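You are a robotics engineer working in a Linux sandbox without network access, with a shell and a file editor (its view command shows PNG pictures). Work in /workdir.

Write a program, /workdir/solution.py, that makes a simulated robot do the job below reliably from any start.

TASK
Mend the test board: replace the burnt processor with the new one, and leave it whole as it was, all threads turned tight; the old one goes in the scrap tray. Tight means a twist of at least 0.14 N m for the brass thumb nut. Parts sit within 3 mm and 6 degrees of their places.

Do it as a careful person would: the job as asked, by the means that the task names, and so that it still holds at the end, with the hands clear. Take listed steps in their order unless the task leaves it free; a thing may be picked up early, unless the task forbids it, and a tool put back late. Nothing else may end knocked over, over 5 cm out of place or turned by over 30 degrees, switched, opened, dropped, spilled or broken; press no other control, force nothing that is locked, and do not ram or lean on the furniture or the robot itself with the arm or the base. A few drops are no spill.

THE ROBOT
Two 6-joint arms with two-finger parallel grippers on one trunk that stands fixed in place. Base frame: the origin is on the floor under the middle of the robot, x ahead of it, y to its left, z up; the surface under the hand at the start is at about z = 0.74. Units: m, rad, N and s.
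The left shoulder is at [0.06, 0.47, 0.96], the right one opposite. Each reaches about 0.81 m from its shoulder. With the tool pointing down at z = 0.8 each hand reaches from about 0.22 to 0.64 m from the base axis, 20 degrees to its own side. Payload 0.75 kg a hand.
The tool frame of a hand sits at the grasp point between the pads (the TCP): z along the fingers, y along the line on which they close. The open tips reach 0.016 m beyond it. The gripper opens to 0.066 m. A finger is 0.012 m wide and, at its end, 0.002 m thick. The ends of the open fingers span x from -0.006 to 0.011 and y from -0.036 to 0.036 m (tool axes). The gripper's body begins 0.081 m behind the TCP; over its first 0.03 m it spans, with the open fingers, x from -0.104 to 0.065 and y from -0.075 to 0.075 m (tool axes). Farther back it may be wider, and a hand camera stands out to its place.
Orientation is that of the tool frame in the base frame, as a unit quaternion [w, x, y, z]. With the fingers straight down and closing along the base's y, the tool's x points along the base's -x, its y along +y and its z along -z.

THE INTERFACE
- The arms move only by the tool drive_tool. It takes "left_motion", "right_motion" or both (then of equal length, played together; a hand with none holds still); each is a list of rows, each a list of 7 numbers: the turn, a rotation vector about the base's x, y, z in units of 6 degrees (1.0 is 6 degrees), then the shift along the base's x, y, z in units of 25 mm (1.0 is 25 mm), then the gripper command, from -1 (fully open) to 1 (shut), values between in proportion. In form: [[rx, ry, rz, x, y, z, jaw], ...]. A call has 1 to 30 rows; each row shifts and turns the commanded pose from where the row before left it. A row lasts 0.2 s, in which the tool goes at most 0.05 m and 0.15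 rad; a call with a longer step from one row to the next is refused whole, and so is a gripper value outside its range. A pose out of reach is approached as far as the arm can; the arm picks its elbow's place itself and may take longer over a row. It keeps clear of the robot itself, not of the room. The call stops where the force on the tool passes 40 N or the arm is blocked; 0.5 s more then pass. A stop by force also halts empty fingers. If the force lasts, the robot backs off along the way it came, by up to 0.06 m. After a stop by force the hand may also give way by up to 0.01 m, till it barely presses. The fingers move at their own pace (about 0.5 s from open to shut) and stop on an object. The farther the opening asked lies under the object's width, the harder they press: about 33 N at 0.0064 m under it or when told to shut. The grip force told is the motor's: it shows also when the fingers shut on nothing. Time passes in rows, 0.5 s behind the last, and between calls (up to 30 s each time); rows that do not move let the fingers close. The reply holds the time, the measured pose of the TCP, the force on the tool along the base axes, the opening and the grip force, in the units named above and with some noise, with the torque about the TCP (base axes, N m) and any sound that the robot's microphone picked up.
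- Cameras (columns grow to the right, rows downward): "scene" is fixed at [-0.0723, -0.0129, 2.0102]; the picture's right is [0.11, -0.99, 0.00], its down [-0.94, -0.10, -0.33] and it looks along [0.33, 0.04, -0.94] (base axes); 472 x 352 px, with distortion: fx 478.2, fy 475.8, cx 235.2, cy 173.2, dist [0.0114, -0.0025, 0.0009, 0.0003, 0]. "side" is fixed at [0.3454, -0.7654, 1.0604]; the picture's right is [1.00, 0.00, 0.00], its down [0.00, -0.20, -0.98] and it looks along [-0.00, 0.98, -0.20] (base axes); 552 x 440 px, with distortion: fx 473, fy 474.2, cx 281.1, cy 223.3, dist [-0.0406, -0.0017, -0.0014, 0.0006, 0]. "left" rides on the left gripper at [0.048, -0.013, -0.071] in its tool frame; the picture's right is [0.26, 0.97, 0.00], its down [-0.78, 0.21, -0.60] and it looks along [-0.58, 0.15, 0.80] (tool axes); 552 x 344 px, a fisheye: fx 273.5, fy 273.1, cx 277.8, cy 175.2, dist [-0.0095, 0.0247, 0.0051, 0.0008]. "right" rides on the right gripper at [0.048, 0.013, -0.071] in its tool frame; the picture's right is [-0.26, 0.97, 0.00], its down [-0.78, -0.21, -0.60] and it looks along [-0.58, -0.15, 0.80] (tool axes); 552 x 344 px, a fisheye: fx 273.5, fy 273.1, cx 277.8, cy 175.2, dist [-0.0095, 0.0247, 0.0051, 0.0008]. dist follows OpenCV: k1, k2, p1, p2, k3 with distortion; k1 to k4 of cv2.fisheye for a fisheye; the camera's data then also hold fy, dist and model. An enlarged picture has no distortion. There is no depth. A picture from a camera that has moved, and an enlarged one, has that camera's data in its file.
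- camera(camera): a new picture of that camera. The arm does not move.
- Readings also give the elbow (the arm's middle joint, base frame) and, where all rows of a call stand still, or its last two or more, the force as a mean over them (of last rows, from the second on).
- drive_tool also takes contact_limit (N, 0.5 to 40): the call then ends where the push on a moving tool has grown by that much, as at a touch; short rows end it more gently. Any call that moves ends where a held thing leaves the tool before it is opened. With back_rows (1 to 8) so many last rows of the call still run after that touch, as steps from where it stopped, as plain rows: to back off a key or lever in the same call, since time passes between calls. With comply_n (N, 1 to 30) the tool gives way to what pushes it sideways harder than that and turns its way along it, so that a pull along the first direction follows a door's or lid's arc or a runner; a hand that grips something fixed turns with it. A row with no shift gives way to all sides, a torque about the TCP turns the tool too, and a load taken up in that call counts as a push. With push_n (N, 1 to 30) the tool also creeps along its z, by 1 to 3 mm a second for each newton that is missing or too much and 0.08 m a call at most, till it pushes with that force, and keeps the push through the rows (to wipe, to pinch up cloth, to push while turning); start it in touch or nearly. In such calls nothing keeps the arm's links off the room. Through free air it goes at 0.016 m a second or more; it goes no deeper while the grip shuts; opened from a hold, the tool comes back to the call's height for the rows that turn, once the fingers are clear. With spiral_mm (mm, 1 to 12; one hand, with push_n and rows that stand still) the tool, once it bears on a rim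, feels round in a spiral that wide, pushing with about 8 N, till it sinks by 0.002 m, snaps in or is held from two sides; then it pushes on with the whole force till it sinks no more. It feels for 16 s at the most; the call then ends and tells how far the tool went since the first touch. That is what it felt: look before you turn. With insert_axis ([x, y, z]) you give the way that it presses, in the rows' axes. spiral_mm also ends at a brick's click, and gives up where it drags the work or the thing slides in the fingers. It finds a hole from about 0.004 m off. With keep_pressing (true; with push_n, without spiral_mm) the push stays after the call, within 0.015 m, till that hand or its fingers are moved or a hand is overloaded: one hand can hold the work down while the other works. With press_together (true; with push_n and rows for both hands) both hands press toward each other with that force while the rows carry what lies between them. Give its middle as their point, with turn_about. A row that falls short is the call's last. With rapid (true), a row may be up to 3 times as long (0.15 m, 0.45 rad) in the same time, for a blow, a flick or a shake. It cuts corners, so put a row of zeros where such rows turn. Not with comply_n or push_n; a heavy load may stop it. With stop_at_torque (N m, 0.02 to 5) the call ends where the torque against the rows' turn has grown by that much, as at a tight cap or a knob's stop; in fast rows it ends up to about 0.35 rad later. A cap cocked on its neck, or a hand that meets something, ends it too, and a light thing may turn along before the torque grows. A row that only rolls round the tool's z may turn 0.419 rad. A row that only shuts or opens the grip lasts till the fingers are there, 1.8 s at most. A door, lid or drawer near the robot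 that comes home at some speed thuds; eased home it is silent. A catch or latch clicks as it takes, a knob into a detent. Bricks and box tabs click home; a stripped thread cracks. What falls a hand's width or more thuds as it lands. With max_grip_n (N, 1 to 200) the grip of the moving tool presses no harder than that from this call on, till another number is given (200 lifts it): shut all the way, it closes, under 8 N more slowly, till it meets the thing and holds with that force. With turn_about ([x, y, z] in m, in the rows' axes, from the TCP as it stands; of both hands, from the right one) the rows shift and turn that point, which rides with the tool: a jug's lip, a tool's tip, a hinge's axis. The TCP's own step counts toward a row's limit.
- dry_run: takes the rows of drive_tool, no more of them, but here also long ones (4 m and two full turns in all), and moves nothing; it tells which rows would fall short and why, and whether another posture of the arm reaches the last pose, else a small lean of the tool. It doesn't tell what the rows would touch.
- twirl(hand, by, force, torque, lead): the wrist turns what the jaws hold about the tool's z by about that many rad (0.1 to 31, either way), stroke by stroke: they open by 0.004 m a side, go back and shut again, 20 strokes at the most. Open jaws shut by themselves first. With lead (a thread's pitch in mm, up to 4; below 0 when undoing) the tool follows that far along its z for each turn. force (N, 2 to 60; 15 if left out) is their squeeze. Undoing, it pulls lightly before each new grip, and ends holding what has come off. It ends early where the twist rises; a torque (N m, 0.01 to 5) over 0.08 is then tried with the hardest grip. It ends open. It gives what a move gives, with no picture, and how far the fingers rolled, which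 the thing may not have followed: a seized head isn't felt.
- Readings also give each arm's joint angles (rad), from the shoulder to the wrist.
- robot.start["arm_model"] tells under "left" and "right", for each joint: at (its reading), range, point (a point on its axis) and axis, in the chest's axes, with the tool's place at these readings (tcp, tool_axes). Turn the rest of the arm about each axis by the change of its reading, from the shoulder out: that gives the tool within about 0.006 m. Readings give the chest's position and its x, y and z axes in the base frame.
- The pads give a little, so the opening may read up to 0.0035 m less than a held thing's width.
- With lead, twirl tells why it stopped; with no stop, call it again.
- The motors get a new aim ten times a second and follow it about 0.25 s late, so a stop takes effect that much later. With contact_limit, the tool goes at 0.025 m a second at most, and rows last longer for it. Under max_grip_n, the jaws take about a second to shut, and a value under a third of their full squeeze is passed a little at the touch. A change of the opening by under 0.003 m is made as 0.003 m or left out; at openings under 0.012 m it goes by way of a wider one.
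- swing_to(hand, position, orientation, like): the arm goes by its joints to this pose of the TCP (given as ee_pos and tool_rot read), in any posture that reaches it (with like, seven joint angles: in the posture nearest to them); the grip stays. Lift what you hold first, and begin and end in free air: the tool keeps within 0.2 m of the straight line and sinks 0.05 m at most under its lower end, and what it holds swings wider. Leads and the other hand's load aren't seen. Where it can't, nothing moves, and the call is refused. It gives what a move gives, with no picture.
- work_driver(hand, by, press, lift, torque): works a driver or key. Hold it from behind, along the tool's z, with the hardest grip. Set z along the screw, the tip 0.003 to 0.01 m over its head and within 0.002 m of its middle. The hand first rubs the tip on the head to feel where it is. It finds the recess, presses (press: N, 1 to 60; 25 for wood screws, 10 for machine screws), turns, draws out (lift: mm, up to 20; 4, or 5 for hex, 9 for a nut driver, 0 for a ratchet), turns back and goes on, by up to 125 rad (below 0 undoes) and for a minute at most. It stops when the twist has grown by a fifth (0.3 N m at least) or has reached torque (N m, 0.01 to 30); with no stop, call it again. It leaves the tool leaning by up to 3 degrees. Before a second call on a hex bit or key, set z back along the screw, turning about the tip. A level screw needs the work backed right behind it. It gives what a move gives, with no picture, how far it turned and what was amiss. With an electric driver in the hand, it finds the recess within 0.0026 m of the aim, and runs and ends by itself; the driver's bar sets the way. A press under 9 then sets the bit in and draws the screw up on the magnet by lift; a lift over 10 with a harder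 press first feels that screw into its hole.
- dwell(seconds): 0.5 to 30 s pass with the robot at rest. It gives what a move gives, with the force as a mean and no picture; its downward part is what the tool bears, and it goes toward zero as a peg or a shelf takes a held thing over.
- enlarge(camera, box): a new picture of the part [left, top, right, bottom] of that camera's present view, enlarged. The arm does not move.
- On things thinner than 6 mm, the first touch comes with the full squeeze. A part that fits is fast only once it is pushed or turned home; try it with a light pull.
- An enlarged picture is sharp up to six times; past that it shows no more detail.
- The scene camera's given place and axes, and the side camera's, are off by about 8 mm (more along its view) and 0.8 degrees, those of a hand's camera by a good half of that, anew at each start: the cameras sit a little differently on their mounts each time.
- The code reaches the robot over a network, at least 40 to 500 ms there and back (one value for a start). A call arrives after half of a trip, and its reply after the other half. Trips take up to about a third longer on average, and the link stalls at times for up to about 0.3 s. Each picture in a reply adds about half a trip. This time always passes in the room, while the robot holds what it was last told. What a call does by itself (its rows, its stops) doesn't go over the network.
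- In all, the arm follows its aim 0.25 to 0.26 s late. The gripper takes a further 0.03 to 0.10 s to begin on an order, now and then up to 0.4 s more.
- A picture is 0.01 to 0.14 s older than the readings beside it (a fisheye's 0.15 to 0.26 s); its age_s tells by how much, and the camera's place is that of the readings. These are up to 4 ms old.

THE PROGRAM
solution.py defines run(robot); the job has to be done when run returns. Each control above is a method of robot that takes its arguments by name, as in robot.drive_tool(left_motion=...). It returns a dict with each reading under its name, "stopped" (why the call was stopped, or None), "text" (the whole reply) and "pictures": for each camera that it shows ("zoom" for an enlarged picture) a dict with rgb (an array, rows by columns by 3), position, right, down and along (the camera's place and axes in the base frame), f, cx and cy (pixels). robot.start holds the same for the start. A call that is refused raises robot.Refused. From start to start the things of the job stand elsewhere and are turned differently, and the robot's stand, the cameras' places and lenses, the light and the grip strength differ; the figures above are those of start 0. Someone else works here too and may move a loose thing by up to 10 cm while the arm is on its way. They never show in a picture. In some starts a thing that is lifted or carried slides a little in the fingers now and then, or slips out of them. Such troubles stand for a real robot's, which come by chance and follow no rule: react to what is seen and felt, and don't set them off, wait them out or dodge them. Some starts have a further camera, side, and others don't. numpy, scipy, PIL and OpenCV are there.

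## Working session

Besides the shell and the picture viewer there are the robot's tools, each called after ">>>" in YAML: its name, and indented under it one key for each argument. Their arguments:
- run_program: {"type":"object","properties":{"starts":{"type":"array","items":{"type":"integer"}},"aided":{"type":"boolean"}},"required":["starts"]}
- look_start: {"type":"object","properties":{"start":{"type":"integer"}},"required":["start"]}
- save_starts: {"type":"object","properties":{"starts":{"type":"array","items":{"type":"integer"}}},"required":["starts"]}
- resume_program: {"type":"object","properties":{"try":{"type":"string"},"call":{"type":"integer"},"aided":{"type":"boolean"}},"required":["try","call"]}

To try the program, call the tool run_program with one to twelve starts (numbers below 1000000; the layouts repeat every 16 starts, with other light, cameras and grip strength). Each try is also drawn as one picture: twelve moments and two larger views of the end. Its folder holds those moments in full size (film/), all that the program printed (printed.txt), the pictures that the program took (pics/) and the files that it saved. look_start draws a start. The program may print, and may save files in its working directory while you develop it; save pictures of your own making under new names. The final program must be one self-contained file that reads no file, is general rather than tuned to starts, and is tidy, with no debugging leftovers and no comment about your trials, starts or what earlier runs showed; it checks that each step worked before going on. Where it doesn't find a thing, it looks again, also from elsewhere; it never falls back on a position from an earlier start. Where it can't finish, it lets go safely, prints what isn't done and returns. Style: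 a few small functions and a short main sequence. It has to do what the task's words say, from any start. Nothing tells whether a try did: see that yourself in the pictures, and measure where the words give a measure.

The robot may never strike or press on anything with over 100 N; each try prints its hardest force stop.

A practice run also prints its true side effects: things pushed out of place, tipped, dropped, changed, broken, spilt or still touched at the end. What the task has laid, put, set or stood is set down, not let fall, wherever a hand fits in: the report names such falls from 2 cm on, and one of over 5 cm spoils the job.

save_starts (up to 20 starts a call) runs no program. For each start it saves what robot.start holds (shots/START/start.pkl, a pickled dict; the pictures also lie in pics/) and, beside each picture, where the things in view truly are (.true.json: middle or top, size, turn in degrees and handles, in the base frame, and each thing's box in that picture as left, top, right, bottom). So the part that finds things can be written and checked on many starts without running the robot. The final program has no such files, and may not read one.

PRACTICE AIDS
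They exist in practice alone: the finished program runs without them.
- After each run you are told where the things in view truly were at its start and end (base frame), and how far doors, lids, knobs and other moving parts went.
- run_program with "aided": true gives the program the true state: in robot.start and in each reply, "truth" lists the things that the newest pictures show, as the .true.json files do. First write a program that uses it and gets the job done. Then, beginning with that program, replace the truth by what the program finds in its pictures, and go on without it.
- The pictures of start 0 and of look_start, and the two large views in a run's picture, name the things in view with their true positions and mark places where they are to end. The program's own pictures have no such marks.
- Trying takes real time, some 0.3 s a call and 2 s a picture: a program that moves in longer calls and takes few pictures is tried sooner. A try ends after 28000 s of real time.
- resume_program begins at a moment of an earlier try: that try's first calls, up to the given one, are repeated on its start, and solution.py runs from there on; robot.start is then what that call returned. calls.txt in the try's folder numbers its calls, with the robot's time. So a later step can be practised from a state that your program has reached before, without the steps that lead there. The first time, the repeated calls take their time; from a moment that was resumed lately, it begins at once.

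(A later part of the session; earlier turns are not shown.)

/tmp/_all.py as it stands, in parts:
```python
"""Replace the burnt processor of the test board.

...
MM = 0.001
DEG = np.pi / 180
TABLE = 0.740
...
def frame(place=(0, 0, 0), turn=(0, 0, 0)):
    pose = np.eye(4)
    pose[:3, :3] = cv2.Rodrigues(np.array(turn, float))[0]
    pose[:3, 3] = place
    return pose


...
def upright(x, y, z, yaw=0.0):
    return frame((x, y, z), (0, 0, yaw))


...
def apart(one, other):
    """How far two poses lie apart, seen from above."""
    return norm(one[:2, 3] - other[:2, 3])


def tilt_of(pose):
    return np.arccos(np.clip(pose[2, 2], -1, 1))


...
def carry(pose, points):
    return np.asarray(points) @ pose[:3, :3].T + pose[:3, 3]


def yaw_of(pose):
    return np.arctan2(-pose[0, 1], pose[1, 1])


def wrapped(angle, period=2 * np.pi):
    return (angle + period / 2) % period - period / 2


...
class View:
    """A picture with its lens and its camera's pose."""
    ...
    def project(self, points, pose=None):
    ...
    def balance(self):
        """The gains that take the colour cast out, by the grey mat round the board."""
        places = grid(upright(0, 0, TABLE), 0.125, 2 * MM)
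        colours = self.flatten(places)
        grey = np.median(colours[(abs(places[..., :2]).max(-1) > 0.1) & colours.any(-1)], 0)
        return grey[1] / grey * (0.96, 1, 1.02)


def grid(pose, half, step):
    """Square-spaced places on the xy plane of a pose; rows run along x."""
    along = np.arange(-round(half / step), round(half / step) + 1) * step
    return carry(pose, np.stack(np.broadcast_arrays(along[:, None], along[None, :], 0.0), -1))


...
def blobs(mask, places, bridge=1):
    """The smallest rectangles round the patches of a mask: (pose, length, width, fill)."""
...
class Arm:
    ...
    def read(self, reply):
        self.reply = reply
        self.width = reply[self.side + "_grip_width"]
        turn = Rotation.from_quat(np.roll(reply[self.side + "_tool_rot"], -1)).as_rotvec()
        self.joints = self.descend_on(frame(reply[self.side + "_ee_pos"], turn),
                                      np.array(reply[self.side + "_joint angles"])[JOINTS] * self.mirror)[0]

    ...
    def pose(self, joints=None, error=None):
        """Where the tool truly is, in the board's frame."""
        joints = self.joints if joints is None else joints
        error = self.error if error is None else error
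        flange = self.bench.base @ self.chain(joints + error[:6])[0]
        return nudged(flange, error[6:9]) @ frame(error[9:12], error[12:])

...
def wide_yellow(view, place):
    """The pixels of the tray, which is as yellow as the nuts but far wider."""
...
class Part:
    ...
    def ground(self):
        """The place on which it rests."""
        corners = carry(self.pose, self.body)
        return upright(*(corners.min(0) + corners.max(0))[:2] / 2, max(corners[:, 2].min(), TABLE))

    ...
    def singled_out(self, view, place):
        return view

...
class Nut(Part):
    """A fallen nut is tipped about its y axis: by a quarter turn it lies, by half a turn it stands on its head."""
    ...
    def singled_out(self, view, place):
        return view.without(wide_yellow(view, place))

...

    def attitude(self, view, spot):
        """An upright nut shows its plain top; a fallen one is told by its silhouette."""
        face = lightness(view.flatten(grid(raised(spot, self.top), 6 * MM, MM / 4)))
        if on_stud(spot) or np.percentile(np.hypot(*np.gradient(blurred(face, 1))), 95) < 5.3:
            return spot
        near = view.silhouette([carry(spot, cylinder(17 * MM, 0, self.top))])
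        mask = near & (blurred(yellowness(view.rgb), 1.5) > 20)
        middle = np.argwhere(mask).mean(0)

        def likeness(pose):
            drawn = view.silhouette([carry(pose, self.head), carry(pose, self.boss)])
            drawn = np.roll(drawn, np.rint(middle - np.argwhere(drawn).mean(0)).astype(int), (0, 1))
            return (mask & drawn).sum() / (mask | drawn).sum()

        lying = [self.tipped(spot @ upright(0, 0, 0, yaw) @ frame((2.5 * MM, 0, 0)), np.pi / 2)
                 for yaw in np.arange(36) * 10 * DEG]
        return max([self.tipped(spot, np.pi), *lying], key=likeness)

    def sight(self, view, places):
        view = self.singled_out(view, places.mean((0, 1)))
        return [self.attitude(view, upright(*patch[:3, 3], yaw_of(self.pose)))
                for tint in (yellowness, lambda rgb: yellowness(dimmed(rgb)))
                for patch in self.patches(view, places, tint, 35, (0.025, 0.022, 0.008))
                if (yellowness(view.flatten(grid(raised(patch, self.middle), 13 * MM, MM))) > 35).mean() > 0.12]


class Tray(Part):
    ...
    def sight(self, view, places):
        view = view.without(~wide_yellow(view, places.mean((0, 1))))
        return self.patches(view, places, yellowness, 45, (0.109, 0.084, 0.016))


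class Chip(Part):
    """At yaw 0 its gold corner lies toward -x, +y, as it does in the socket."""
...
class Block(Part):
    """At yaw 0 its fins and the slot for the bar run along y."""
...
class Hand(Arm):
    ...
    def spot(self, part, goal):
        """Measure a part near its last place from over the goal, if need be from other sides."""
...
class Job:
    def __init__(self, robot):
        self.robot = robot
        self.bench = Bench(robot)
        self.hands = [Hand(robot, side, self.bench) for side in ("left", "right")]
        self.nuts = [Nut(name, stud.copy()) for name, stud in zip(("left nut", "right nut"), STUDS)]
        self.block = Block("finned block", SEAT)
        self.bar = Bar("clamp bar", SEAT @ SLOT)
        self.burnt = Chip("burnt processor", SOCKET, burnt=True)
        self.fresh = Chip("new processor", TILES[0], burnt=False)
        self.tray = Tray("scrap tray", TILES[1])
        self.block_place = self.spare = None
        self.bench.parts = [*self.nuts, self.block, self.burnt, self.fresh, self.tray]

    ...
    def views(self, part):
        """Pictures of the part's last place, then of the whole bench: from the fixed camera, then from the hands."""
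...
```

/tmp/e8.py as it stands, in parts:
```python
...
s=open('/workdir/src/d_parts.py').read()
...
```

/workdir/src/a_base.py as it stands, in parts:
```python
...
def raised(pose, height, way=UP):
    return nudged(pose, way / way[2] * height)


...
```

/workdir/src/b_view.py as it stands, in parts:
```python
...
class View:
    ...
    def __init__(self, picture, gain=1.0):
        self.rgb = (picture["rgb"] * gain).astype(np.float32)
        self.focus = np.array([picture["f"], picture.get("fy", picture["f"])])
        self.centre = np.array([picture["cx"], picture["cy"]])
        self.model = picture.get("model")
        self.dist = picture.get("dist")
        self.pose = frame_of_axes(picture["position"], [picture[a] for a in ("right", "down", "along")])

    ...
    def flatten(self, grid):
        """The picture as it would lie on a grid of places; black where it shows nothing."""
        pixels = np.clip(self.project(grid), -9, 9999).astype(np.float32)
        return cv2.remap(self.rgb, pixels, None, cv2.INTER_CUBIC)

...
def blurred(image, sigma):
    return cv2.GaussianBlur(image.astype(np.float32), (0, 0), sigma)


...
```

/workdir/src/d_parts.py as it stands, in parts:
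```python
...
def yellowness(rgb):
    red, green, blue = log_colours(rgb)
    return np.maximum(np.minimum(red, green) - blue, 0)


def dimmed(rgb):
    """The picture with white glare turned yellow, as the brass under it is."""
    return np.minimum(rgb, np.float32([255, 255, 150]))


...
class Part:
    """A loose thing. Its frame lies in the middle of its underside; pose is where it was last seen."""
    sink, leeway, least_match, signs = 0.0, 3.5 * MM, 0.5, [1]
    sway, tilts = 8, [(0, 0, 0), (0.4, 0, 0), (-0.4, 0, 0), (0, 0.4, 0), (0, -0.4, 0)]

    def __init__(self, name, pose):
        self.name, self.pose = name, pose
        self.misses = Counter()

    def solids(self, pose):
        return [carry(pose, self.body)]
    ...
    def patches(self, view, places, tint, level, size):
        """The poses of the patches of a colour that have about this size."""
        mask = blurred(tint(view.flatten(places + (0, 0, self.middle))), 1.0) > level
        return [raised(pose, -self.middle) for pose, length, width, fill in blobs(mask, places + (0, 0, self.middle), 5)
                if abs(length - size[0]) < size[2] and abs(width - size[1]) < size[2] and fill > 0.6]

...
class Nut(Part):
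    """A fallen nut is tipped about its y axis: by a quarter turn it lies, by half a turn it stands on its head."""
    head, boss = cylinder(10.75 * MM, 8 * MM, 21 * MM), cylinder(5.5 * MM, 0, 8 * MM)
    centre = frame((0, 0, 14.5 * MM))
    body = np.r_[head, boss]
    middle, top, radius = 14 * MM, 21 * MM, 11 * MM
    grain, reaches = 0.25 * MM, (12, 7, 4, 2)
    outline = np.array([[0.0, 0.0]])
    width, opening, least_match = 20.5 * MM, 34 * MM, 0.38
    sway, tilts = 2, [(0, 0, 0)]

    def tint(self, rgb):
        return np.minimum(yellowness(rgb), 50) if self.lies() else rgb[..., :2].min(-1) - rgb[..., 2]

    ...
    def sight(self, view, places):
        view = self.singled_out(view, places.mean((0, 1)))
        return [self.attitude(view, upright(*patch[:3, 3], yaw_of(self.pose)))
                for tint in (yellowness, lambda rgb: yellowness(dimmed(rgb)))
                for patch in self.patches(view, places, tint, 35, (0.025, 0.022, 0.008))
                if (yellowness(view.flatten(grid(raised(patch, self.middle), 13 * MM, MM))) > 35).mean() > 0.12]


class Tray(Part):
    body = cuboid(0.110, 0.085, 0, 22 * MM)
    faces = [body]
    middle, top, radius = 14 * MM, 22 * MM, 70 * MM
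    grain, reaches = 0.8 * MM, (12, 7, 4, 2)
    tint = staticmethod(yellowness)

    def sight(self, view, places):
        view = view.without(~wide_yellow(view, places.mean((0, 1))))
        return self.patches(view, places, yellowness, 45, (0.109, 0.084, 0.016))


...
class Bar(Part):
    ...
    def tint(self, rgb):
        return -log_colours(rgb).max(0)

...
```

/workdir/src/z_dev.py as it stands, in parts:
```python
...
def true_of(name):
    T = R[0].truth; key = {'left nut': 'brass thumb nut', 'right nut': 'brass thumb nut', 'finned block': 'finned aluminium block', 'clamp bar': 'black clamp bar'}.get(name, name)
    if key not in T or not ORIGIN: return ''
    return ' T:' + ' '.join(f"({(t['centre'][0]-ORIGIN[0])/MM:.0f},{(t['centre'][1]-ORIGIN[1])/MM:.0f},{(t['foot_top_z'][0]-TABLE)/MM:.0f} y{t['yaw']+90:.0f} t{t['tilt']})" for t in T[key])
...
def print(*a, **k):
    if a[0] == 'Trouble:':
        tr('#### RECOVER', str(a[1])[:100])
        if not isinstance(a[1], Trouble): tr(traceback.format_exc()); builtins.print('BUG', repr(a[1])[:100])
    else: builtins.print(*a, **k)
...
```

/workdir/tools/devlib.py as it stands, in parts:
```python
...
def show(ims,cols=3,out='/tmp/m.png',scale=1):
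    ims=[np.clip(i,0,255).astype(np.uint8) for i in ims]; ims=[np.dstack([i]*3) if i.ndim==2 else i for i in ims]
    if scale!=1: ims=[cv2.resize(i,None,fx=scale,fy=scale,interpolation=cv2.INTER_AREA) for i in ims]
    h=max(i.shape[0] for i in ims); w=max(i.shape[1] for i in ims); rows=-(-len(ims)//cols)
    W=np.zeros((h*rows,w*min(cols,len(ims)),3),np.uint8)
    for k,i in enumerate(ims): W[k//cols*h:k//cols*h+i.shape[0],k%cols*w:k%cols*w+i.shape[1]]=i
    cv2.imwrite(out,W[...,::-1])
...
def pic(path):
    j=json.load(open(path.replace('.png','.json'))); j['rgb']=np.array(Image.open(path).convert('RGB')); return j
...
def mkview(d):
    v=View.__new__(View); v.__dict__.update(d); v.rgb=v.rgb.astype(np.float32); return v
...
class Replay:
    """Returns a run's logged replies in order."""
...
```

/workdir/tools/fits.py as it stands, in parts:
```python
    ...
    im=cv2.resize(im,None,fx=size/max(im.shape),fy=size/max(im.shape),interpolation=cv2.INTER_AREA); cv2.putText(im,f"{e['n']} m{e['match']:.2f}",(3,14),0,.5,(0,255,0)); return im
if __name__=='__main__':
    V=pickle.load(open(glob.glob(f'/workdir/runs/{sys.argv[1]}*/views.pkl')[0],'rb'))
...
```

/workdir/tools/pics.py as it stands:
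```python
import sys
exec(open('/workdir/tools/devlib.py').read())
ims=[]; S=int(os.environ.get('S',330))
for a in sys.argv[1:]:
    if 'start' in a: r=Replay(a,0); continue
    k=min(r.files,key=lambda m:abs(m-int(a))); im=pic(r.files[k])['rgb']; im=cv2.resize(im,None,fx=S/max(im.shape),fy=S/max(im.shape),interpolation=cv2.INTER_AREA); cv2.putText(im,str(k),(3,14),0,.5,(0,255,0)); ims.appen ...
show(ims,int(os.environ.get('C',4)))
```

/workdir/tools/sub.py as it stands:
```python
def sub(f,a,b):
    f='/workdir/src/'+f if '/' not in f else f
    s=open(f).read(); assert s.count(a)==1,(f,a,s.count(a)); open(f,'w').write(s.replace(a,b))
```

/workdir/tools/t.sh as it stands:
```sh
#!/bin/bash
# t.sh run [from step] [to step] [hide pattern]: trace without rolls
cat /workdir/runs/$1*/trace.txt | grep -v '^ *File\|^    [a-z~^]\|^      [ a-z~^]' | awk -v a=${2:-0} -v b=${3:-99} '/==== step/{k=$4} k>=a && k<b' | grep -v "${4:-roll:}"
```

View /tmp/m.png

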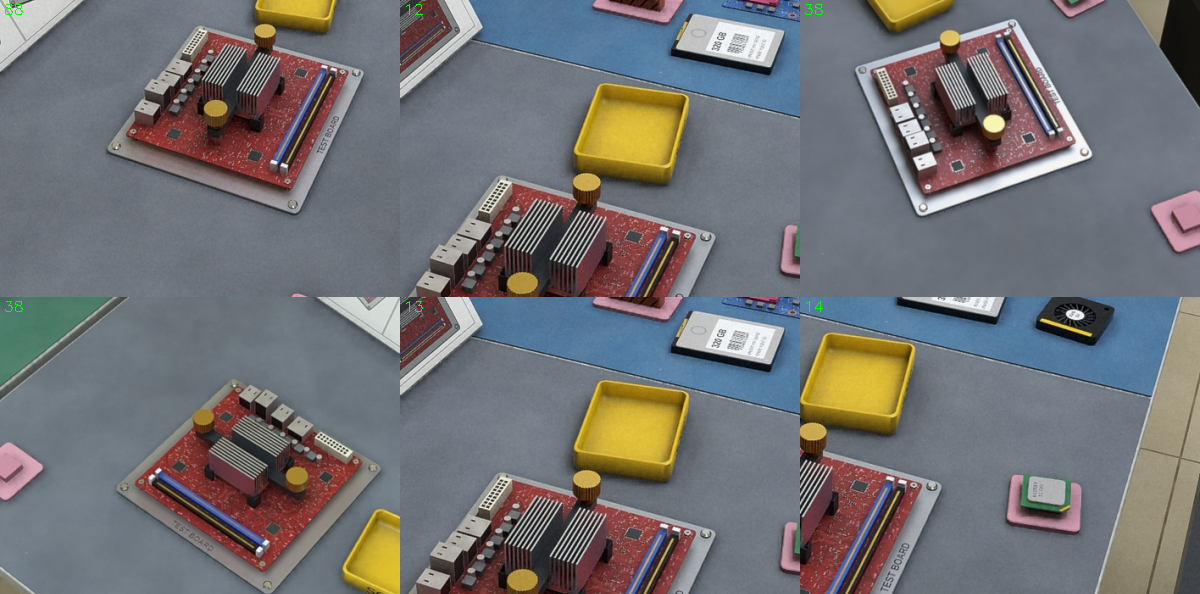

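```bash
cd /workdir && tools/t.sh 064_start314 8 9 | head -24 | cut -c1-190; echo; tools/t.sh 064_start332 8 9 | head -40 | cut -c1-190
```

```text
 774 ==== step 8
 783 find: right nut [ -20.2 -198.5   10.8] y-48.3 t90.0 T:(0,60,38 y-88 t0) (-205,-64,0 y171 t0)
 783 find: right nut [ -20.2 -198.5   10.8] y-48.3 t90.0 T:(0,60,38 y-88 t0) (-205,-64,0 y171 t0)
 784 turning_place: left [-190.   18.    0.] y90.0 t0.0
 790 find: right nut [ -20.2 -198.5   10.8] y-48.3 t90.0 T:(0,60,38 y-88 t0) (-205,-64,0 y171 t0)
 790 find: right nut [ -20.2 -198.5   10.8] y-48.3 t90.0 T:(0,60,38 y-88 t0) (-205,-64,0 y171 t0)
 791 set_aside: right nut [-205.  -133.5    0. ] y-0.0 t0.0
 795 locate: FAILED
 806 #### RECOVER the right nut is not at its last place
 814 find: right nut [ -20.2 -198.5   10.8] y-48.3 t90.0 T:(0,60,38 y-88 t0) (-205,-64,0 y171 t0)
 814 find: right nut [ -20.2 -198.5   10.8] y-48.3 t90.0 T:(0,60,38 y-88 t0) (-205,-64,0 y171 t0)
 815 turning_place: left [-190.   18.    0.] y90.0 t0.0
 821 find: right nut [ -20.2 -198.5   10.8] y-48.3 t90.0 T:(0,60,38 y-88 t0) (-205,-64,0 y171 t0)
 821 find: right nut [ -20.2 -198.5   10.8] y-48.3 t90.0 T:(0,60,38 y-88 t0) (-205,-64,0 y171 t0)
 822 set_aside: right nut [-205.  -133.5    0. ] y-0.0 t0.0
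 826 locate: FAILED
 838 fit: FAIL right nut [   3.9 -206.4   16. ] y-179.4 t82.4 d[3.6 1.  5.3] m0.33 of 5 T:(0,60,38 y-88 t0) (-205,-64,0 y171 t0)
 838 #### RECOVER the right nut is not at its last place
 846 find: right nut [ -20.2 -198.5   10.8] y-48.3 t90.0 T:(0,60,38 y-88 t0) (-205,-64,0 y171 t0)
 846 find: right nut [ -20.2 -198.5   10.8] y-48.3 t90.0 T:(0,60,38 y-88 t0) (-205,-64,0 y171 t0)
 847 turning_place: left [-190.   18.    0.] y90.0 t0.0
 853 find: right nut [ -21.7 -200.1   10.8] y-38.3 t90.0 T:(0,60,38 y-88 t0) (-205,-64,0 y171 t0)
 853 find: right nut [ -21.7 -200.1   10.8] y-38.3 t90.0 T:(0,60,38 y-88 t0) (-205,-64,0 y171 t0)
 854 set_aside: right nut [-205.  -133.5    0. ] y-0.0 t0.0

 755 ==== step 8
 793 find: right nut [ -73.4 -139.4    0. ] y-1.9 t0.0 T:(0,60,38 y175 t0) (-73,-140,0 y160 t0)
 793 find: right nut [ -73.4 -139.4    0. ] y-1.9 t0.0 T:(0,60,38 y175 t0) (-73,-140,0 y160 t0)
 823 find: right nut [-18.4  63.   10.8] y18.1 t90.0 T:(0,60,38 y175 t0) (-73,-140,0 y160 t0)
 823 find: right nut [-18.4  63.   10.8] y18.1 t90.0 T:(0,60,38 y175 t0) (-73,-140,0 y160 t0)
 824 set_aside: right nut [-19.  133.5   0. ] y-0.0 t0.0
 830 fit: right nut [ 0.1 60.1 38.3] y18.0 t0.5 d[-7.8 11.9 38.3] m0.92 of 2 T:(0,60,38 y175 t0) (-73,-140,0 y160 t0)
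 840 fit: right nut [-0.1 60.4 38.8] y17.7 t0.4 d[-0.2  0.3  0.5] m0.98 of 1 T:(0,60,38 y175 t0) (-73,-140,0 y160 t0)
 854 sink: -0.7,-0.2,17.2 -0.7,0.1,15.4 -0.4,0.4,12.8 -0.3,0.3,10.7 0.1,0.2,7.6 0.3,0.5,6.8 -0.9,1.4,4.1 -1.1,0.6,1.1 0.3,-0.2,1.0 F3.3
 854 lower: l [ 0.2 60.1 63.3] y-27.0 t179.7 F[-1.2  0.   3.3] w34.0 g0.0 off [ 0.3 -0.2  1. ]
 855 close_on: l [-0.4 60.1 62.2] y-26.9 t179.7 F[-3.9  2.3  4.7] w20.1 g32.8
 856    !! [drive_tool] stopped in row 6 (left hand): the force on the tool passed its limit at 40 N (the readings
 857    xx drive: stopped in row 6 (left hand): the force on the tool passed its limit at 40 N (the readings are from after the stop); the commanded pose is now the measured one
 857 #### RECOVER stopped in row 6 (left hand): the force on the tool passed its limit at 40 N (the readings are from 
 858    !! [drive_tool] stopped in row 5 (left hand): the held thing left the tool; the commanded pose is now the 
 859    xx drive: stopped in row 5 (left hand): the held thing left the tool; the commanded pose is now the measured one
 859 #### RECOVER stopped in row 5 (left hand): the held thing left the tool; the commanded pose is now the measured o
 906 find: right nut [ -73.6 -139.6    0. ] y17.7 t0.0 T:(0,60,38 y182 t0) (-73,-140,0 y160 t0)
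 906 find: right nut [ -73.6 -139.6    0. ] y17.7 t0.0 T:(0,60,38 y182 t0) (-73,-140,0 y160 t0)
 944 find: right nut [ -73.6 -139.6    0. ] y17.7 t0.0 T:(0,60,38 y182 t0) (-73,-140,0 y160 t0)
 944 find: right nut [ -73.6 -139.6    0. ] y17.7 t0.0 T:(0,60,38 y182 t0) (-73,-140,0 y160 t0)
 953 fit: right nut [ -73.4 -139.6   -0.4] y18.0 t0.4 d[-1.7  0.6 -0.4] m0.98 of 1 T:(0,60,38 y182 t0) (-73,-140,0 y160 t0)
 959 fit: right nut [ -73.4 -139.9    0.4] y17.6 t0.2 d[-0.  -0.3  0.8] m0.98 of 1 T:(0,60,38 y182 t0) (-73,-140,0 y160 t0)
 971 sink: -0.8,0.6,18.3 -0.8,0.6,14.8 -1.3,1.5,11.2 -0.8,0.4,8.2 0.4,-1.3,7.8 0.3,-1.2,6.8 1.3,0.2,4.5 -0.2,0.8,1.4 -0.6,1.3,-0.1 F3.6
 971 lower: l [ -74.  -138.6   23.9] y-27.4 t179.1 F[-3.7  6.8  3.6] w34.0 g0.0 off [-0.6  1.3 -0.1]
 972 close_on: l [ -74.  -138.5   23.6] y-27.4 t179.0 F[-6.8 13.5  4.1] w20.3 g32.5
 974 fit: right nut [ -72.6 -139.1   26.8] y17.7 t0.2 d[-0.   0.1 -0.4] m0.98 of 1 T:(0,60,38 y182 t0) (-73,-139,27 y160 t0)
 974 check_hold: [-1.5  0.  23.5] tilt [1.2 0.2]
 981 fit: right nut [  0.5 -58.4  56.4] y0.3 t0.5 d[-0.  -0.1 -0.2] m0.92 of 1 T:(0,60,38 y182 t0) (1,-58,56 y143 t1)
 981 check_hold: [-1.5 -0.1 23.6] tilt [1.2 0.2]
 987 fit: right nut [ -0.3 -59.   53.1] y161.7 t0.4 d[-0.1  0.1 -0. ] m0.92 of 1 T:(0,60,38 y182 t0) (0,-59,53 y-56 t0)
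 987 check_hold: [-1.6 -0.  23.7] tilt [1.5 0.3]
 996 trim: 9 calls, miss [ 0.2 -0.1 -0. ]
1003 sink: -0.4,0.5,12.7 -0.7,1.1,9.8 -1.2,0.3,6.7 -0.8,0.1,5.5 -0.7,-0.0,5.4 -0.7,-0.0,5.4 -0.7,-0.0,5.3 F15.2
1003 lower: l [ -0.2 -60.9  67. ] y116.3 t178.6 F[ 0.6 -2.  15.2] w20.1 g32.6 off [-0.7 -0.  -0.7]
1006 comes_off: False l [  0.  -60.5  65.6] y143.9 t178.4 F[-1.3  1.7 11.8] w20.1 g32.9
1013 fit: right nut [ -0.3 -60.1  42.4] y-0.1 t0.5 d[-0.3 -0.1 -0.6] m0.94 of 1 T:(0,60,38 y182 t0) (0,-60,42 y-21 t0)
1017 close_on: l [ -0.3 -59.8  65.9] y116.3 t179.4 F[-5.2  6.1 -0.7] w20.1 g33.0
1017 regrip: z42.77
1027 fit: right nut [ -0.4 -60.2  41.7] y-0.0 t0.7 d[-0.4 -0.2 -0.1] m0.97 of 1 T:(0,60,38 y182 t0) (0,-60,41 y8 t0)
```

```bash
cd /workdir && S=400 C=3 python3 tools/pics.py 064_start314 777 783 064_start332 758 759 760 793
```

```text
(no output)
```

View /tmp/m.png

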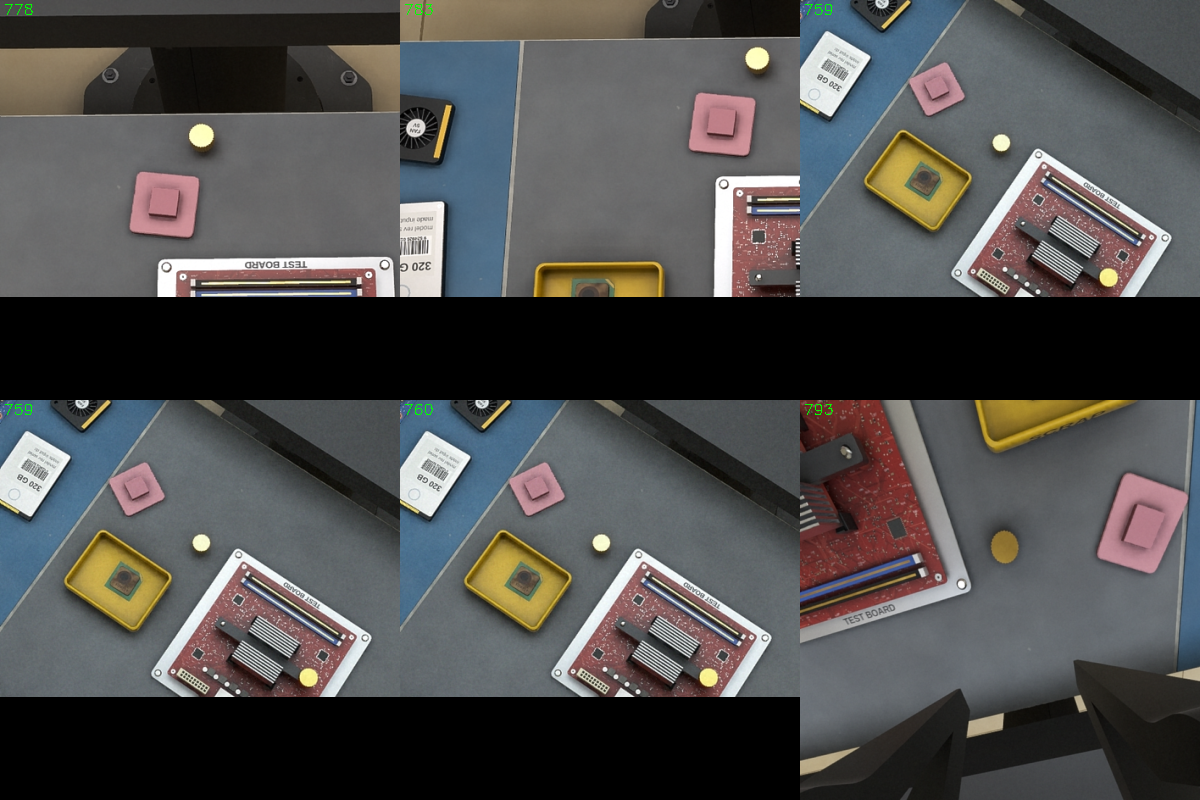

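```bash
cd /workdir && sed -n 70,200p tools/devlib.py; ls -d runs/*/ | wc -l; ls runs/*/s1.pkl | wc -l; du -sh runs; df -h . | tail -1; ls runs/*/s1.pkl | cut -d/ -f2 | tr '\n' ' ' | sed 's/_start/:/g'
```

```text
            return r
        return call
def replay(run, step, until):
    class U(pickle.Unpickler):
        def persistent_load(s, i): return None
    n = U(open(f'/workdir/runs/{run}/s{step}.pkl', 'rb')).load()['n']
    job = load_job(f'/workdir/runs/{run}/s{step}.pkl'); rob = Replay(run, n, until)
    for o in (job, job.bench, *job.hands): o.robot = rob
    return job, rob
def play_from(job, step):
    try:
        for _, st in job.steps()[step:]: job.persist(st)
    except Done: pass
131
70
20G	runs
/dev/vda        252G   23G   59G  28% /
008:0 014:0 026:0 027:0 040:1 040:10 040:12 040:6 044:10 044:12 044:13 044:2 044:4 044:6 045:10 045:13 045:3 045:4 045:5 045:6 046:10 046:11 046:13 046:14 046:15 046:3 046:7 046:8 050:10 050:13 050:32 050:33 050:34 050:35 050:36 050:38 050:43 050:7 051:48 051:49 051:50 051:53 051:54 051:56 051:58 051:61 052:64 052:65 052:66 052:70 052:74 052:77 054:80 054:81 054:86 054:90 054:93 055:129 055:130 055:131 055:134 055:136 055:138 055:141 064:135 064:215 064:231 064:273 064:314 064:332 
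```

```bash
cd /workdir && cat > tools/mkscene.py <<'E'
"""Collect scene zooms with truth -> /workdir/scenes.pkl"""
exec(open('/workdir/tools/devlib.py').read())
out=[]
for s1 in sorted(glob.glob('/workdir/runs/0[4-9]*/s1.pkl')+glob.glob('/workdir/runs/1*/s1.pkl')):
    run=s1.split('/')[-2]
    class U(pickle.Unpickler):
        def persistent_load(s, i): return None
    d=U(open(s1,'rb')).load()
    if not d['origin']: continue
    o=np.array([*d['origin'][:2],0]); b=d['job']['bench']
    try: rep=Replay(run,0)
    except Exception as e: print(run,e); continue
    seen=set()
    for n,name,kw,r in rep.log:
        if name=='enlarge' and kw['camera']=='scene' and r.get('truth') and n>8:
            box=kw['box']
            T=[dict(name=t['name'],c=np.array(t['centre'])-o,foot=t['foot_top_z'][0],top=t['foot_top_z'][1],yaw=t['yaw']+90,tilt=t['tilt']) for t in r['truth'] if 'centre' in t and any(k in t['name'] for k in ('processor','nut','aluminium','scrap tray'))]
            key=(tuple(np.array(box)//12),tuple(sorted((t['name'],*np.round(t['c']*300)) for t in T)))
            if key in seen: continue
            seen.add(key); out.append(dict(run=run,n=n,path=rep.files[n],shift=b['shift'],gain=b['gain'],T=T,box=box))
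pickle.dump(out,open('/workdir/scenes.pkl','wb')); print(len(out))
E
python3 tools/mkscene.py; cat > tools/scenetest.py <<'E'
"""scenetest.py kind [pattern]: sight on all scene zooms"""
import sys,fnmatch
exec(open('/workdir/tools/devlib.py').read())
if os.path.exists('/tmp/patch.py'): exec(open('/tmp/patch.py').read())
from multiprocessing import Pool
cv2.setNumThreads(1)
S=pickle.load(open('/workdir/scenes.pkl','rb')); kind=sys.argv[1]
if len(sys.argv)>2: S=[e for e in S if fnmatch.fnmatch(e['run'],sys.argv[2])]
NAMES=dict(nut='brass thumb nut',tray='scrap tray',new='new processor',burnt='burnt processor',block='finned aluminium block')
def make(): return dict(nut=lambda:Nut('n',np.eye(4)),tray=lambda:Tray('t',np.eye(4)),new=lambda:Chip('c',np.eye(4),False),burnt=lambda:Chip('c',np.eye(4),True),block=lambda:Block('b',np.eye(4)))[kind]()
def sview(e):
    v=View(pic(e['path']),e['gain']); v.pose=e['shift']@v.pose; return v
def cast(v,p,z): c=v.pose[:3,3]; return c+(p-c)*(z-c[2])/(p[2]-c[2])
def one(e):
    v=sview(e); h,w=v.rgb.shape[:2]; res=[]
    mid=v.pose[:3,3]+v.pose[:3,:3]@np.r_[(np.array([w,h])/2-v.centre)/v.focus,1]
    if norm(cast(v,mid,TABLE)-v.pose[:3,3])/v.focus[0]>1.15*MM: return []
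    T=[t for t in e['T'] if t['name']==NAMES[kind] and t['foot']<0.80]
    part=make(); hs=sorted({TABLE}|{max(TABLE,round(t['foot'],3)) for t in T})
    if kind=='tray': hs=[TABLE]
    for z in hs:
        c=cast(v,mid,z); part.pose=upright(*c); seen=part.sight(v,grid(upright(*c),0.14,0.5*MM)); used=set()
        for t in [t for t in e['T'] if t['name']==NAMES[kind]]:
            k=part.top if kind=='block' else part.middle
            p=np.r_[t['c'][:2],t['foot']+k] if t['tilt']<45 or kind!='nut' else t['c']
            want=cast(v,p,z+(p[2]-t['foot'])); px=v.project(p); m=(part.radius+0.006)*v.focus[0]/norm(p-v.pose[:3,3])
            ds=[norm(carry(s,[0,0,10.5*MM if kind=='nut' and tilt_of(s)>.5 else k])[:2]-want[:2]) for s in seen]
            used|={i for i,d in enumerate(ds) if d<0.02+0.02*(kind=='tray')}
            if t in [] or not(m<px[0]<w-m and m<px[1]<h-m) or abs(want-c)[:2].max()>0.135-part.radius or t['foot']>.8: continue
            own=abs(t['foot']-z)<0.002
            if not own and z!=TABLE: continue
            i=int(np.argmin(ds)) if ds else None
            if i is None or ds[i]>0.02: res.append(('miss' if own else 'miss-other-plane',e['run'],e['n'],np.round(t['c']/MM),t['tilt'])); continue
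            bad=None
            if kind=='nut' and own and abs(tilt_of(seen[i])/DEG-t['tilt'])>40: bad='attitude'
            if kind in('new','burnt') and abs(wrapped(yaw_of(seen[i])-t['yaw']*DEG))>15*DEG and t['tilt']<45: bad='yaw'
            res.append((bad or ('ok' if own else 'ok-other-plane'),e['run'],e['n'],np.round(t['c']/MM),t['tilt'],ds[i]/MM))
        if z==TABLE: res+=[('false',e['run'],e['n'],np.round(s[:3,3]/MM)) for i,s in enumerate(seen) if i not in used]
    return res
if __name__=='__main__':
    R=sum(Pool(2).map(one,S,8),[]); pickle.dump(R,open(f'/tmp/scene_{kind}.pkl','wb'))
    print(Counter(r[0] for r in R)); d=[r[5] for r in R if r[0]=='ok']; print('err 50/90/99/max',np.percentile(d,[50,90,99,100]))
    for k in ('miss','attitude','yaw','false','miss-other-plane'):
        C=Counter(r[1].replace('_start',':') for r in R if r[0]==k)
        if C: print(k,dict(C))
E
rm -f /tmp/patch.py; time python3 tools/scenetest.py nut
```

```text
Traceback (most recent call last):
  File "/workdir/tools/mkscene.py", line 20, in <module>
    seen.add(key); out.append(dict(run=run,n=n,path=rep.files[n],shift=b['shift'],gain=b['gain'],T=T,box=box))
                                                                                       ~^^^^^^^^
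KeyError: 'gain'
Traceback (most recent call last):
  File "/workdir/tools/scenetest.py", line 7, in <module>
    S=pickle.load(open('/workdir/scenes.pkl','rb')); kind=sys.argv[1]
                  ~~~~^^^^^^^^^^^^^^^^^^^^^^^^^^^^
FileNotFoundError: [Errno 2] No such file or directory: '/workdir/scenes.pkl'

real	0m0.489s
user	0m0.619s
sys	0m0.060s
```

```bash
cd /workdir && python3 - <<'E'
s=open('tools/mkscene.py').read()
s=s.replace("    try: rep=Replay","""    if 'gain' not in b:
        v=mkview({k:x for k,x in b['overview'].items() if k!='__c'}); b['gain']=v.balance()
    try: rep=Replay""")
open('tools/mkscene.py','w').write(s)
E
python3 tools/mkscene.py; time python3 tools/scenetest.py nut
```

```text
1674
Counter({'ok': 640, 'ok-other-plane': 223, 'miss': 52, 'miss-other-plane': 41, 'false': 19, 'attitude': 5})
err 50/90/99/max [1.18 1.73 2.22 2.58]
miss {'044:2': 2, '064:135': 8, '064:215': 11, '064:231': 19, '064:314': 4, '064:332': 8}
attitude {'055:136': 5}
false {'045:3': 4, '046:3': 5, '046:8': 2, '050:34': 4, '055:131': 2, '064:314': 2}
miss-other-plane {'055:134': 4, '064:135': 8, '064:215': 11, '064:231': 18}
real	1m17.251s
user	2m7.949s
sys	0m17.938s
```

```bash
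cd /workdir && cat > tools/sceneshow.py <<'E'
import sys
sys.argv, args = [sys.argv[0], sys.argv[1]], sys.argv[2:]
__name__='x'; exec(open('/workdir/tools/scenetest.py').read())
R=pickle.load(open(f'/tmp/scene_{kind}.pkl','rb')); by={(e['run'],e['n']):e for e in S}; ims=[]; seen=Counter()
for r in R:
    if r[0] in args:
        key=(r[0],r[1],tuple(r[3][:2]//15)); seen[key]+=1
        if seen[key]>1: continue
        v=sview(by[r[1],r[2]]); p=v.project(r[3]*MM+(0,0,.01*(r[0]=='false'))); half=int(float(os.environ.get('H',0.035))*v.focus[0]/norm(r[3]*MM-v.pose[:3,3]))
        im=cv2.getRectSubPix(v.rgb.clip(0,255).astype(np.uint8),(2*half,2*half),tuple(p)); mid=im[half,half]; im=cv2.resize(im,(130,130),interpolation=cv2.INTER_AREA)
        cv2.putText(im,f"{r[0][:2]} {r[1].replace('_start',':')} {r[2]}",(1,10),0,.36,(0,255,0)); cv2.putText(im,str(mid),(1,126),0,.36,(0,255,255)); ims.append(im)
show(ims[:48],8)
E
python3 tools/sceneshow.py nut miss false attitude miss-other-plane
```

```text
(no output)
```

View /tmp/m.png

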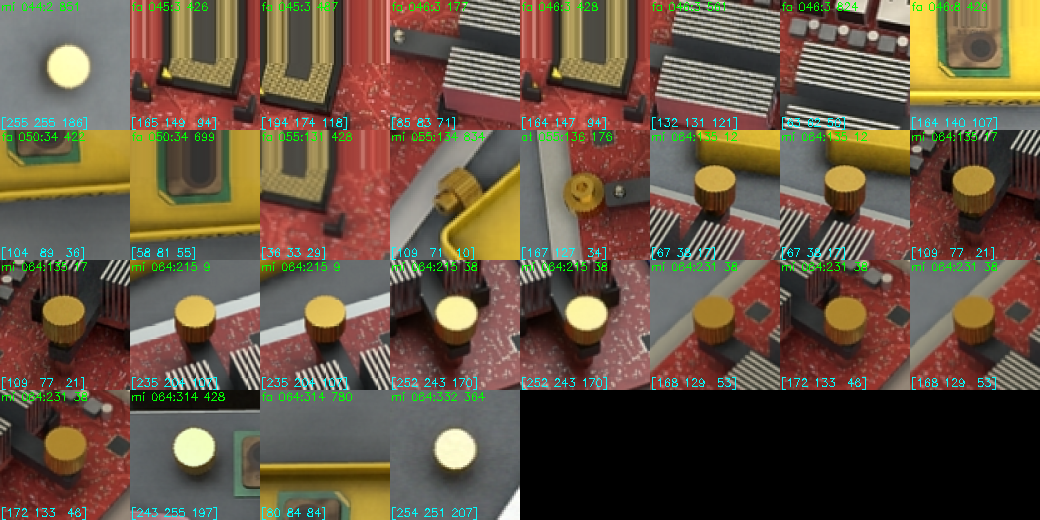

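```bash
cd /workdir && cat > tools/mkhand.py <<'E'
"""Collect the hand views on which spot() ran sight -> /workdir/hands.pkl"""
exec(open('/workdir/tools/devlib.py').read())
out=[]
for vp in sorted(glob.glob('/workdir/runs/04[4-9]*/views.pkl')+glob.glob('/workdir/runs/0[5-9]*/views.pkl')+glob.glob('/workdir/runs/1*/views.pkl')):
    run=vp.split('/')[-2]; states=sorted(glob.glob(f'/workdir/runs/{run}/s*.pkl'),key=os.path.getmtime)
    if not states: continue
    class U(pickle.Unpickler):
        def persistent_load(s, i): return None
    d=U(open(max(states,key=lambda f:int(f.split('/s')[-1][:-4])),'rb')).load(); gains={h['side']:h.get('gain',1.0) for h in d['job']['hands']}
    rep=Replay(run,0)
    for e in pickle.load(open(vp,'rb')):
        a,b=rep.by.get(e['n']-1),rep.by.get(e['n'])
        if a and b and a[1]==b[1]=='enlarge' and a[2]['camera']==b[2]['camera']!='scene' and e['args'][0][2]==9 and e['match']>0.45:
            out.append(dict(run=run,n=a[0],path=rep.files[a[0]],cam=e['view']['pose'],gain=gains[a[2]['camera']],name=e['name'],pose=e['pose'],guess=e['guess'],match=e['match']))
pickle.dump(out,open('/workdir/hands.pkl','wb')); print(Counter(e['name'] for e in out))
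E
python3 tools/mkhand.py; cat > tools/handtest.py <<'E'
import sys
exec(open('/workdir/tools/devlib.py').read())
if os.path.exists('/tmp/patch.py'): exec(open('/tmp/patch.py').read())
from multiprocessing import Pool
cv2.setNumThreads(1)
S=[e for e in pickle.load(open('/workdir/hands.pkl','rb')) if sys.argv[1] in e['name']]
def one(e):
    v=View(pic(e['path']),e['gain']); v.pose=e['cam']; nm=e['name']
    part=Nut(nm,e['guess']) if 'nut' in nm else Block(nm,e['guess']) if 'block' in nm else Chip(nm,e['guess'],'burnt' in nm)
    seen=part.sight(v,grid(part.ground(),part.radius+0.03,0.4*MM))
    if not seen: return ('miss',e['run'],e['n'])
    p=min(seen,key=lambda p:apart(p,part.pose)); c=frame((0,0,part.middle)); true=(e['pose']@c)[:3,3]; got=(p@c)[:3,3]; cam=v.pose[:3,3]
    d=norm(cam+(true-cam)*(got[2]-cam[2])/(true[2]-cam[2])-got)/MM
    if 'nut' in nm and abs(tilt_of(p)-tilt_of(e['pose']))>0.7: return ('attitude',e['run'],e['n'],round(tilt_of(e['pose'])/DEG),round(tilt_of(p)/DEG))
    return ('ok',e['run'],e['n'],d)
R=Pool(2).map(one,S,8); print(Counter(r[0] for r in R),np.percentile([r[3] for r in R if r[0]=='ok'],[50,90,99,100]),[r for r in R if r[0]!='ok'][:20])
E
python3 tools/handtest.py nut; python3 tools/scenetest.py tray;  python3 tools/scenetest.py new; python3 tools/scenetest.py burnt
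```

```text
Counter({'finned block': 475, 'left nut': 129, 'right nut': 102, 'new processor': 55, 'burnt processor': 53})
Counter({'ok': 220, 'attitude': 11}) [1.16 2.06 3.7  5.02] [('attitude', '050_start10', 1063, 1, 90), ('attitude', '050_start32', 1080, 0, 180), ('attitude', '050_start35', 177, 87, 180), ('attitude', '050_start35', 612, 87, 180), ('attitude', '050_start35', 662, 87, 180), ('attitude', '051_start49', 756, 87, 180), ('attitude', '051_start49', 756, 90, 180), ('attitude', '051_start53', 168, 88, 180), ('attitude', '051_start53', 168, 91, 180), ('attitude', '051_start54', 1001, 88, 180), ('attitude', '051_start54', 1001, 93, 180)]
Counter({'false': 291, 'ok': 1})
err 50/90/99/max [1.01 1.01 1.01 1.01]
false {'040:1': 4, '040:10': 1, '040:12': 2, '040:6': 1, '044:10': 5, '044:12': 3, '044:13': 4, '044:2': 6, '044:4': 6, '044:6': 1, '045:10': 7, '045:13': 8, '045:3': 4, '045:4': 4, '045:5': 5, '045:6': 5, '046:10': 5, '046:11': 3, '046:13': 4, '046:14': 5, '046:15': 5, '046:3': 5, '046:7': 4, '046:8': 4, '050:10': 4, '050:13': 4, '050:32': 5, '050:33': 5, '050:34': 3, '050:35': 4, '050:36': 3, '050:38': 5, '050:43': 3, '050:7': 4, '051:48': 14, '051:49': 8, '051:50': 5, '051:53': 7, '051:54': 4, '051:56': 6, '051:58': 4, '051:61': 7, '052:64': 1, '052:65': 2, '052:66': 2, '052:70': 2, '052:74': 1, '052:77': 1, '054:80': 1, '054:81': 4, '054:86': 2, '054:90': 1, '054:93': 2, '055:129': 10, '055:130': 8, '055:131': 4, '055:134': 8, '055:136': 8, '055:138': 5, '055:141': 8, '064:215': 2, '064:231': 2, '064:273': 9, '064:314': 4, '064:332': 8}
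Counter({'ok': 291, 'ok-other-plane': 255, 'miss-other-plane': 24, 'miss': 24})
err 50/90/99/max [0.45 0.93 4.81 5.05]
miss {'044:10': 1, '044:2': 1, '050:36': 1, '050:38': 1, '051:50': 1, '051:53': 2, '051:54': 2, '051:56': 1, '055:130': 3, '055:134': 8, '055:138': 1, '064:332': 2}
miss-other-plane {'044:10': 1, '044:2': 1, '050:36': 1, '050:38': 1, '051:50': 1, '051:53': 2, '051:54': 2, '051:56': 1, '055:130': 3, '055:134': 8, '055:138': 1, '064:332': 2}
Counter({'ok': 273, 'ok-other-plane': 228, 'yaw': 28, 'miss-other-plane': 10, 'miss': 10})
err 50/90/99/max [0.44 1.24 3.9  4.06]
miss {'052:70': 3, '054:80': 2, '054:81': 5}
yaw {'051:58': 2, '054:80': 4, '054:81': 6, '054:93': 16}
miss-other-plane {'052:70': 3, '054:80': 2, '054:81': 5}
```

```bash
cd /workdir && python3 - <<'E'
s=open('tools/mkscene.py').read()
s=s.replace("'aluminium','scrap tray'))]","'aluminium'))]+[dict(name='scrap tray',c=np.array(t['top'])-o,foot=TABLE,yaw=t['yaw']+90,tilt=0) for t in r['truth'] if t['name']=='rig scrap']")
open('tools/mkscene.py','w').write(s)
exec(open('/workdir/tools/sub.py').read())
sub('d_parts.py','''        """The poses of the patches of a colour that have about this size."""
        mask = blurred(tint(view.flatten(places + (0, 0, self.middle))), 1.0) > level
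''','''        """The poses of the patches that have a colour, and about this size, both below and above the part's middle."""
        mask = np.all([blurred(tint(view.flatten(places + (0, 0, self.middle + up))), 1.0) > level
                       for up in {-self.depth, self.depth}], 0)
''')
sub('d_parts.py','''    sink, leeway, least_match, signs = 0.0, 3.5 * MM, 0.5, [1]''','''    sink, leeway, depth, least_match, signs = 0.0, 3.5 * MM, 0.0, 0.5, [1]''')
sub('d_parts.py','''    middle, top, radius = 14 * MM, 21 * MM, 11 * MM''','''    middle, depth, top, radius = 14 * MM, 5 * MM, 21 * MM, 11 * MM''')
sub('d_parts.py','''    middle, top, radius = 14 * MM, 22 * MM, 70 * MM''','''    middle, depth, top, radius = 13 * MM, 7 * MM, 22 * MM, 70 * MM''')
sub('d_parts.py','''def dimmed(rgb):
    """The picture with white glare turned yellow, as the brass under it is."""
    return np.minimum(rgb, np.float32([255, 255, 150]))
''','''def brassiness(rgb):
    """Yellowness that allows for glare, in which brass turns pale."""
    return yellowness(rgb) * np.interp(rgb[..., :2].min(-1), (200, 240), (1, 3))
''')
sub('d_parts.py','''                for tint in (yellowness, lambda rgb: yellowness(dimmed(rgb)))
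                for patch in self.patches(view, places, tint, 35, (0.025, 0.022, 0.008))
                if (yellowness(view.flatten(grid(raised(patch, self.middle), 13 * MM, MM))) > 35).mean() > 0.12]''',
'''                for patch in self.patches(view, places, brassiness, 35, (0.024, 0.021, 0.008))
                if view.flatten(grid(raised(patch, self.middle), 14 * MM, 14 * MM)).any(-1).all()]''')
sub('a_base.py','''        self.rgb = (picture["rgb"] * gain).astype(np.float32)''','''        self.rgb = np.float32(picture["rgb"] * np.where(picture["rgb"] > 252, np.maximum(gain, 1), gain))''') if 'picture["rgb"] * gain' in open('/workdir/src/a_base.py').read() else sub('b_view.py','''        self.rgb = (picture["rgb"] * gain).astype(np.float32)''','''        self.rgb = np.float32(picture["rgb"] * np.where(picture["rgb"] > 252, np.maximum(gain, 1), gain))''')
E
python3 tools/mkscene.py; python3 tools/scenetest.py nut; python3 tools/handtest.py nut; python3 tools/scenetest.py tray; python3 tools/sceneshow.py nut miss false attitude miss-other-plane
```

```text
1671
Counter({'ok': 690, 'ok-other-plane': 257, 'miss-other-plane': 7, 'attitude': 6, 'false': 5})
err 50/90/99/max [1.15 1.7  2.18 4.83]
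attitude {'055:136': 5, '064:135': 1}
false {'045:13': 1, '046:8': 1, '050:34': 2, '064:314': 1}
miss-other-plane {'055:134': 4, '064:135': 3}
Counter({'ok': 213, 'miss': 10, 'attitude': 8}) [0.73 1.54 2.28 5.14] [('miss', '048_start8', 697), ('miss', '048_start8', 738), ('miss', '048_start8', 786), ('miss', '048_start8', 882), ('miss', '050_start10', 1063), ('miss', '050_start32', 1080), ('attitude', '050_start35', 177, 87, 180), ('attitude', '050_start35', 612, 87, 180), ('miss', '050_start35', 612), ('attitude', '050_start35', 662, 87, 180), ('attitude', '051_start49', 756, 87, 180), ('miss', '051_start49', 756), ('attitude', '051_start53', 168, 88, 180), ('attitude', '051_start53', 168, 91, 180), ('attitude', '051_start54', 1001, 88, 180), ('attitude', '051_start54', 1001, 93, 180), ('miss', '055_start134', 889), ('miss', '055_start134', 944)]
Counter({'ok': 239})
err 50/90/99/max [0.77 1.23 1.57 3.7 ]
```

View /tmp/m.png

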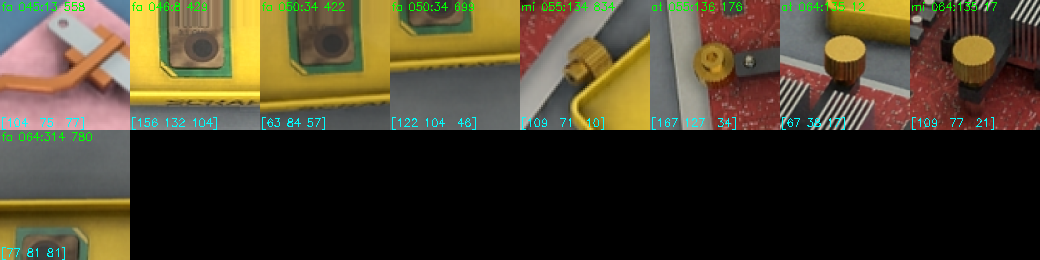

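```bash
cd /workdir && python3 - <<'E'
import sys
sys.argv=['x','nut']; __name__='x'; exec(open('/workdir/tools/scenetest.py').read())
by={(e['run'],e['n']):e for e in S}; ims=[]
for k in (('046_start8',429),('050_start34',699),('064_start314',780)):
    v=sview(by[k]); m=wide_yellow(v,np.array([0,-.2,TABLE])); im=v.rgb.copy(); im[m]*=0.4; ims.append(cv2.resize(im,(260,200)))
H=pickle.load(open('/workdir/hands.pkl','rb'))
for k in (('048_start8', 697), ('050_start10', 1063), ('050_start32', 1080), ('050_start35', 177), ('050_start35', 612), ('051_start49', 756), ('051_start53', 168), ('051_start54', 1001), ('055_start134', 889)):
    es=[e for e in H if (e['run'],e['n'])==k]; e=es[-1]
    v=View(pic(e['path']),e['gain']); v.pose=e['cam']; im=cv2.resize(v.rgb,(260,200)); cv2.putText(im,str(k),(1,10),0,.36,(0,255,0)); ims.append(im)
    part=Nut('n',e['guess']); pl=grid(part.ground(),0.041,0.4*MM); v2=part.singled_out(v,pl.mean((0,1)))
    mask=np.all([blurred(brassiness(v2.flatten(pl+(0,0,.014+up))),1.0)>35 for up in (-.005,.005)],0)
    print(k,[round(x['match'],2) for x in es],(e['pose'][:3,3]-(0,0,TABLE))/MM,round(tilt_of(e['pose'])/DEG),(part.ground()[2,3]-TABLE)/MM,[(round(l/MM),round(w/MM),round(f,2)) for _,l,w,f in blobs(mask,pl,5) if l>.01])
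show(ims,4)
E
```

```text
('048_start8', 697) [np.float64(0.97)] [   7.51 -122.22   14.4 ] 90 0.0 [(23, 18, np.float64(0.77))]
('050_start10', 1063) [np.float64(0.8), np.float64(0.8), np.float64(0.8), np.float64(0.82), np.float64(0.82)] [  0.07 -60.57  38.31] 1 80.07172176052313 [(15, 15, np.float64(0.8))]
('050_start32', 1080) [np.float64(0.79), np.float64(0.79), np.float64(0.78), np.float64(0.79), np.float64(0.84)] [-0.26 59.37 39.45] 0 80.81518966548362 [(15, 14, np.float64(0.82))]
('050_start35', 177) [np.float64(0.64), np.float64(0.69), np.float64(0.61), np.float64(0.74), np.float64(0.56)] [101.86 110.32  24.04] 92 42.000000000000036 [(17, 16, np.float64(0.8))]
('050_start35', 612) [np.float64(0.74), np.float64(0.76), np.float64(0.71), np.float64(0.77), np.float64(0.56)] [-138.21  118.34   26.2 ] 93 42.85569603559536 [(16, 16, np.float64(0.84))]
('051_start49', 756) [np.float64(0.64), np.float64(0.64), np.float64(0.57), np.float64(0.63), np.float64(0.51)] [-80.48 211.47  30.56] 90 42.000000000000036 [(17, 17, np.float64(0.84))]
('051_start53', 168) [np.float64(0.68), np.float64(0.7), np.float64(0.72), np.float64(0.6)] [-27.81  70.72  32.35] 91 42.000000000000036 [(19, 17, np.float64(0.84))]
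('051_start54', 1001) [np.float64(0.7), np.float64(0.77), np.float64(0.64), np.float64(0.6)] [-159.2   130.21   20.12] 93 29.86691955328191 [(18, 18, np.float64(0.82))]
('055_start134', 889) [np.float64(0.82)] [-0.64 59.71 38.28] 0 0.0 [(30, 28, np.float64(0.8))]
```

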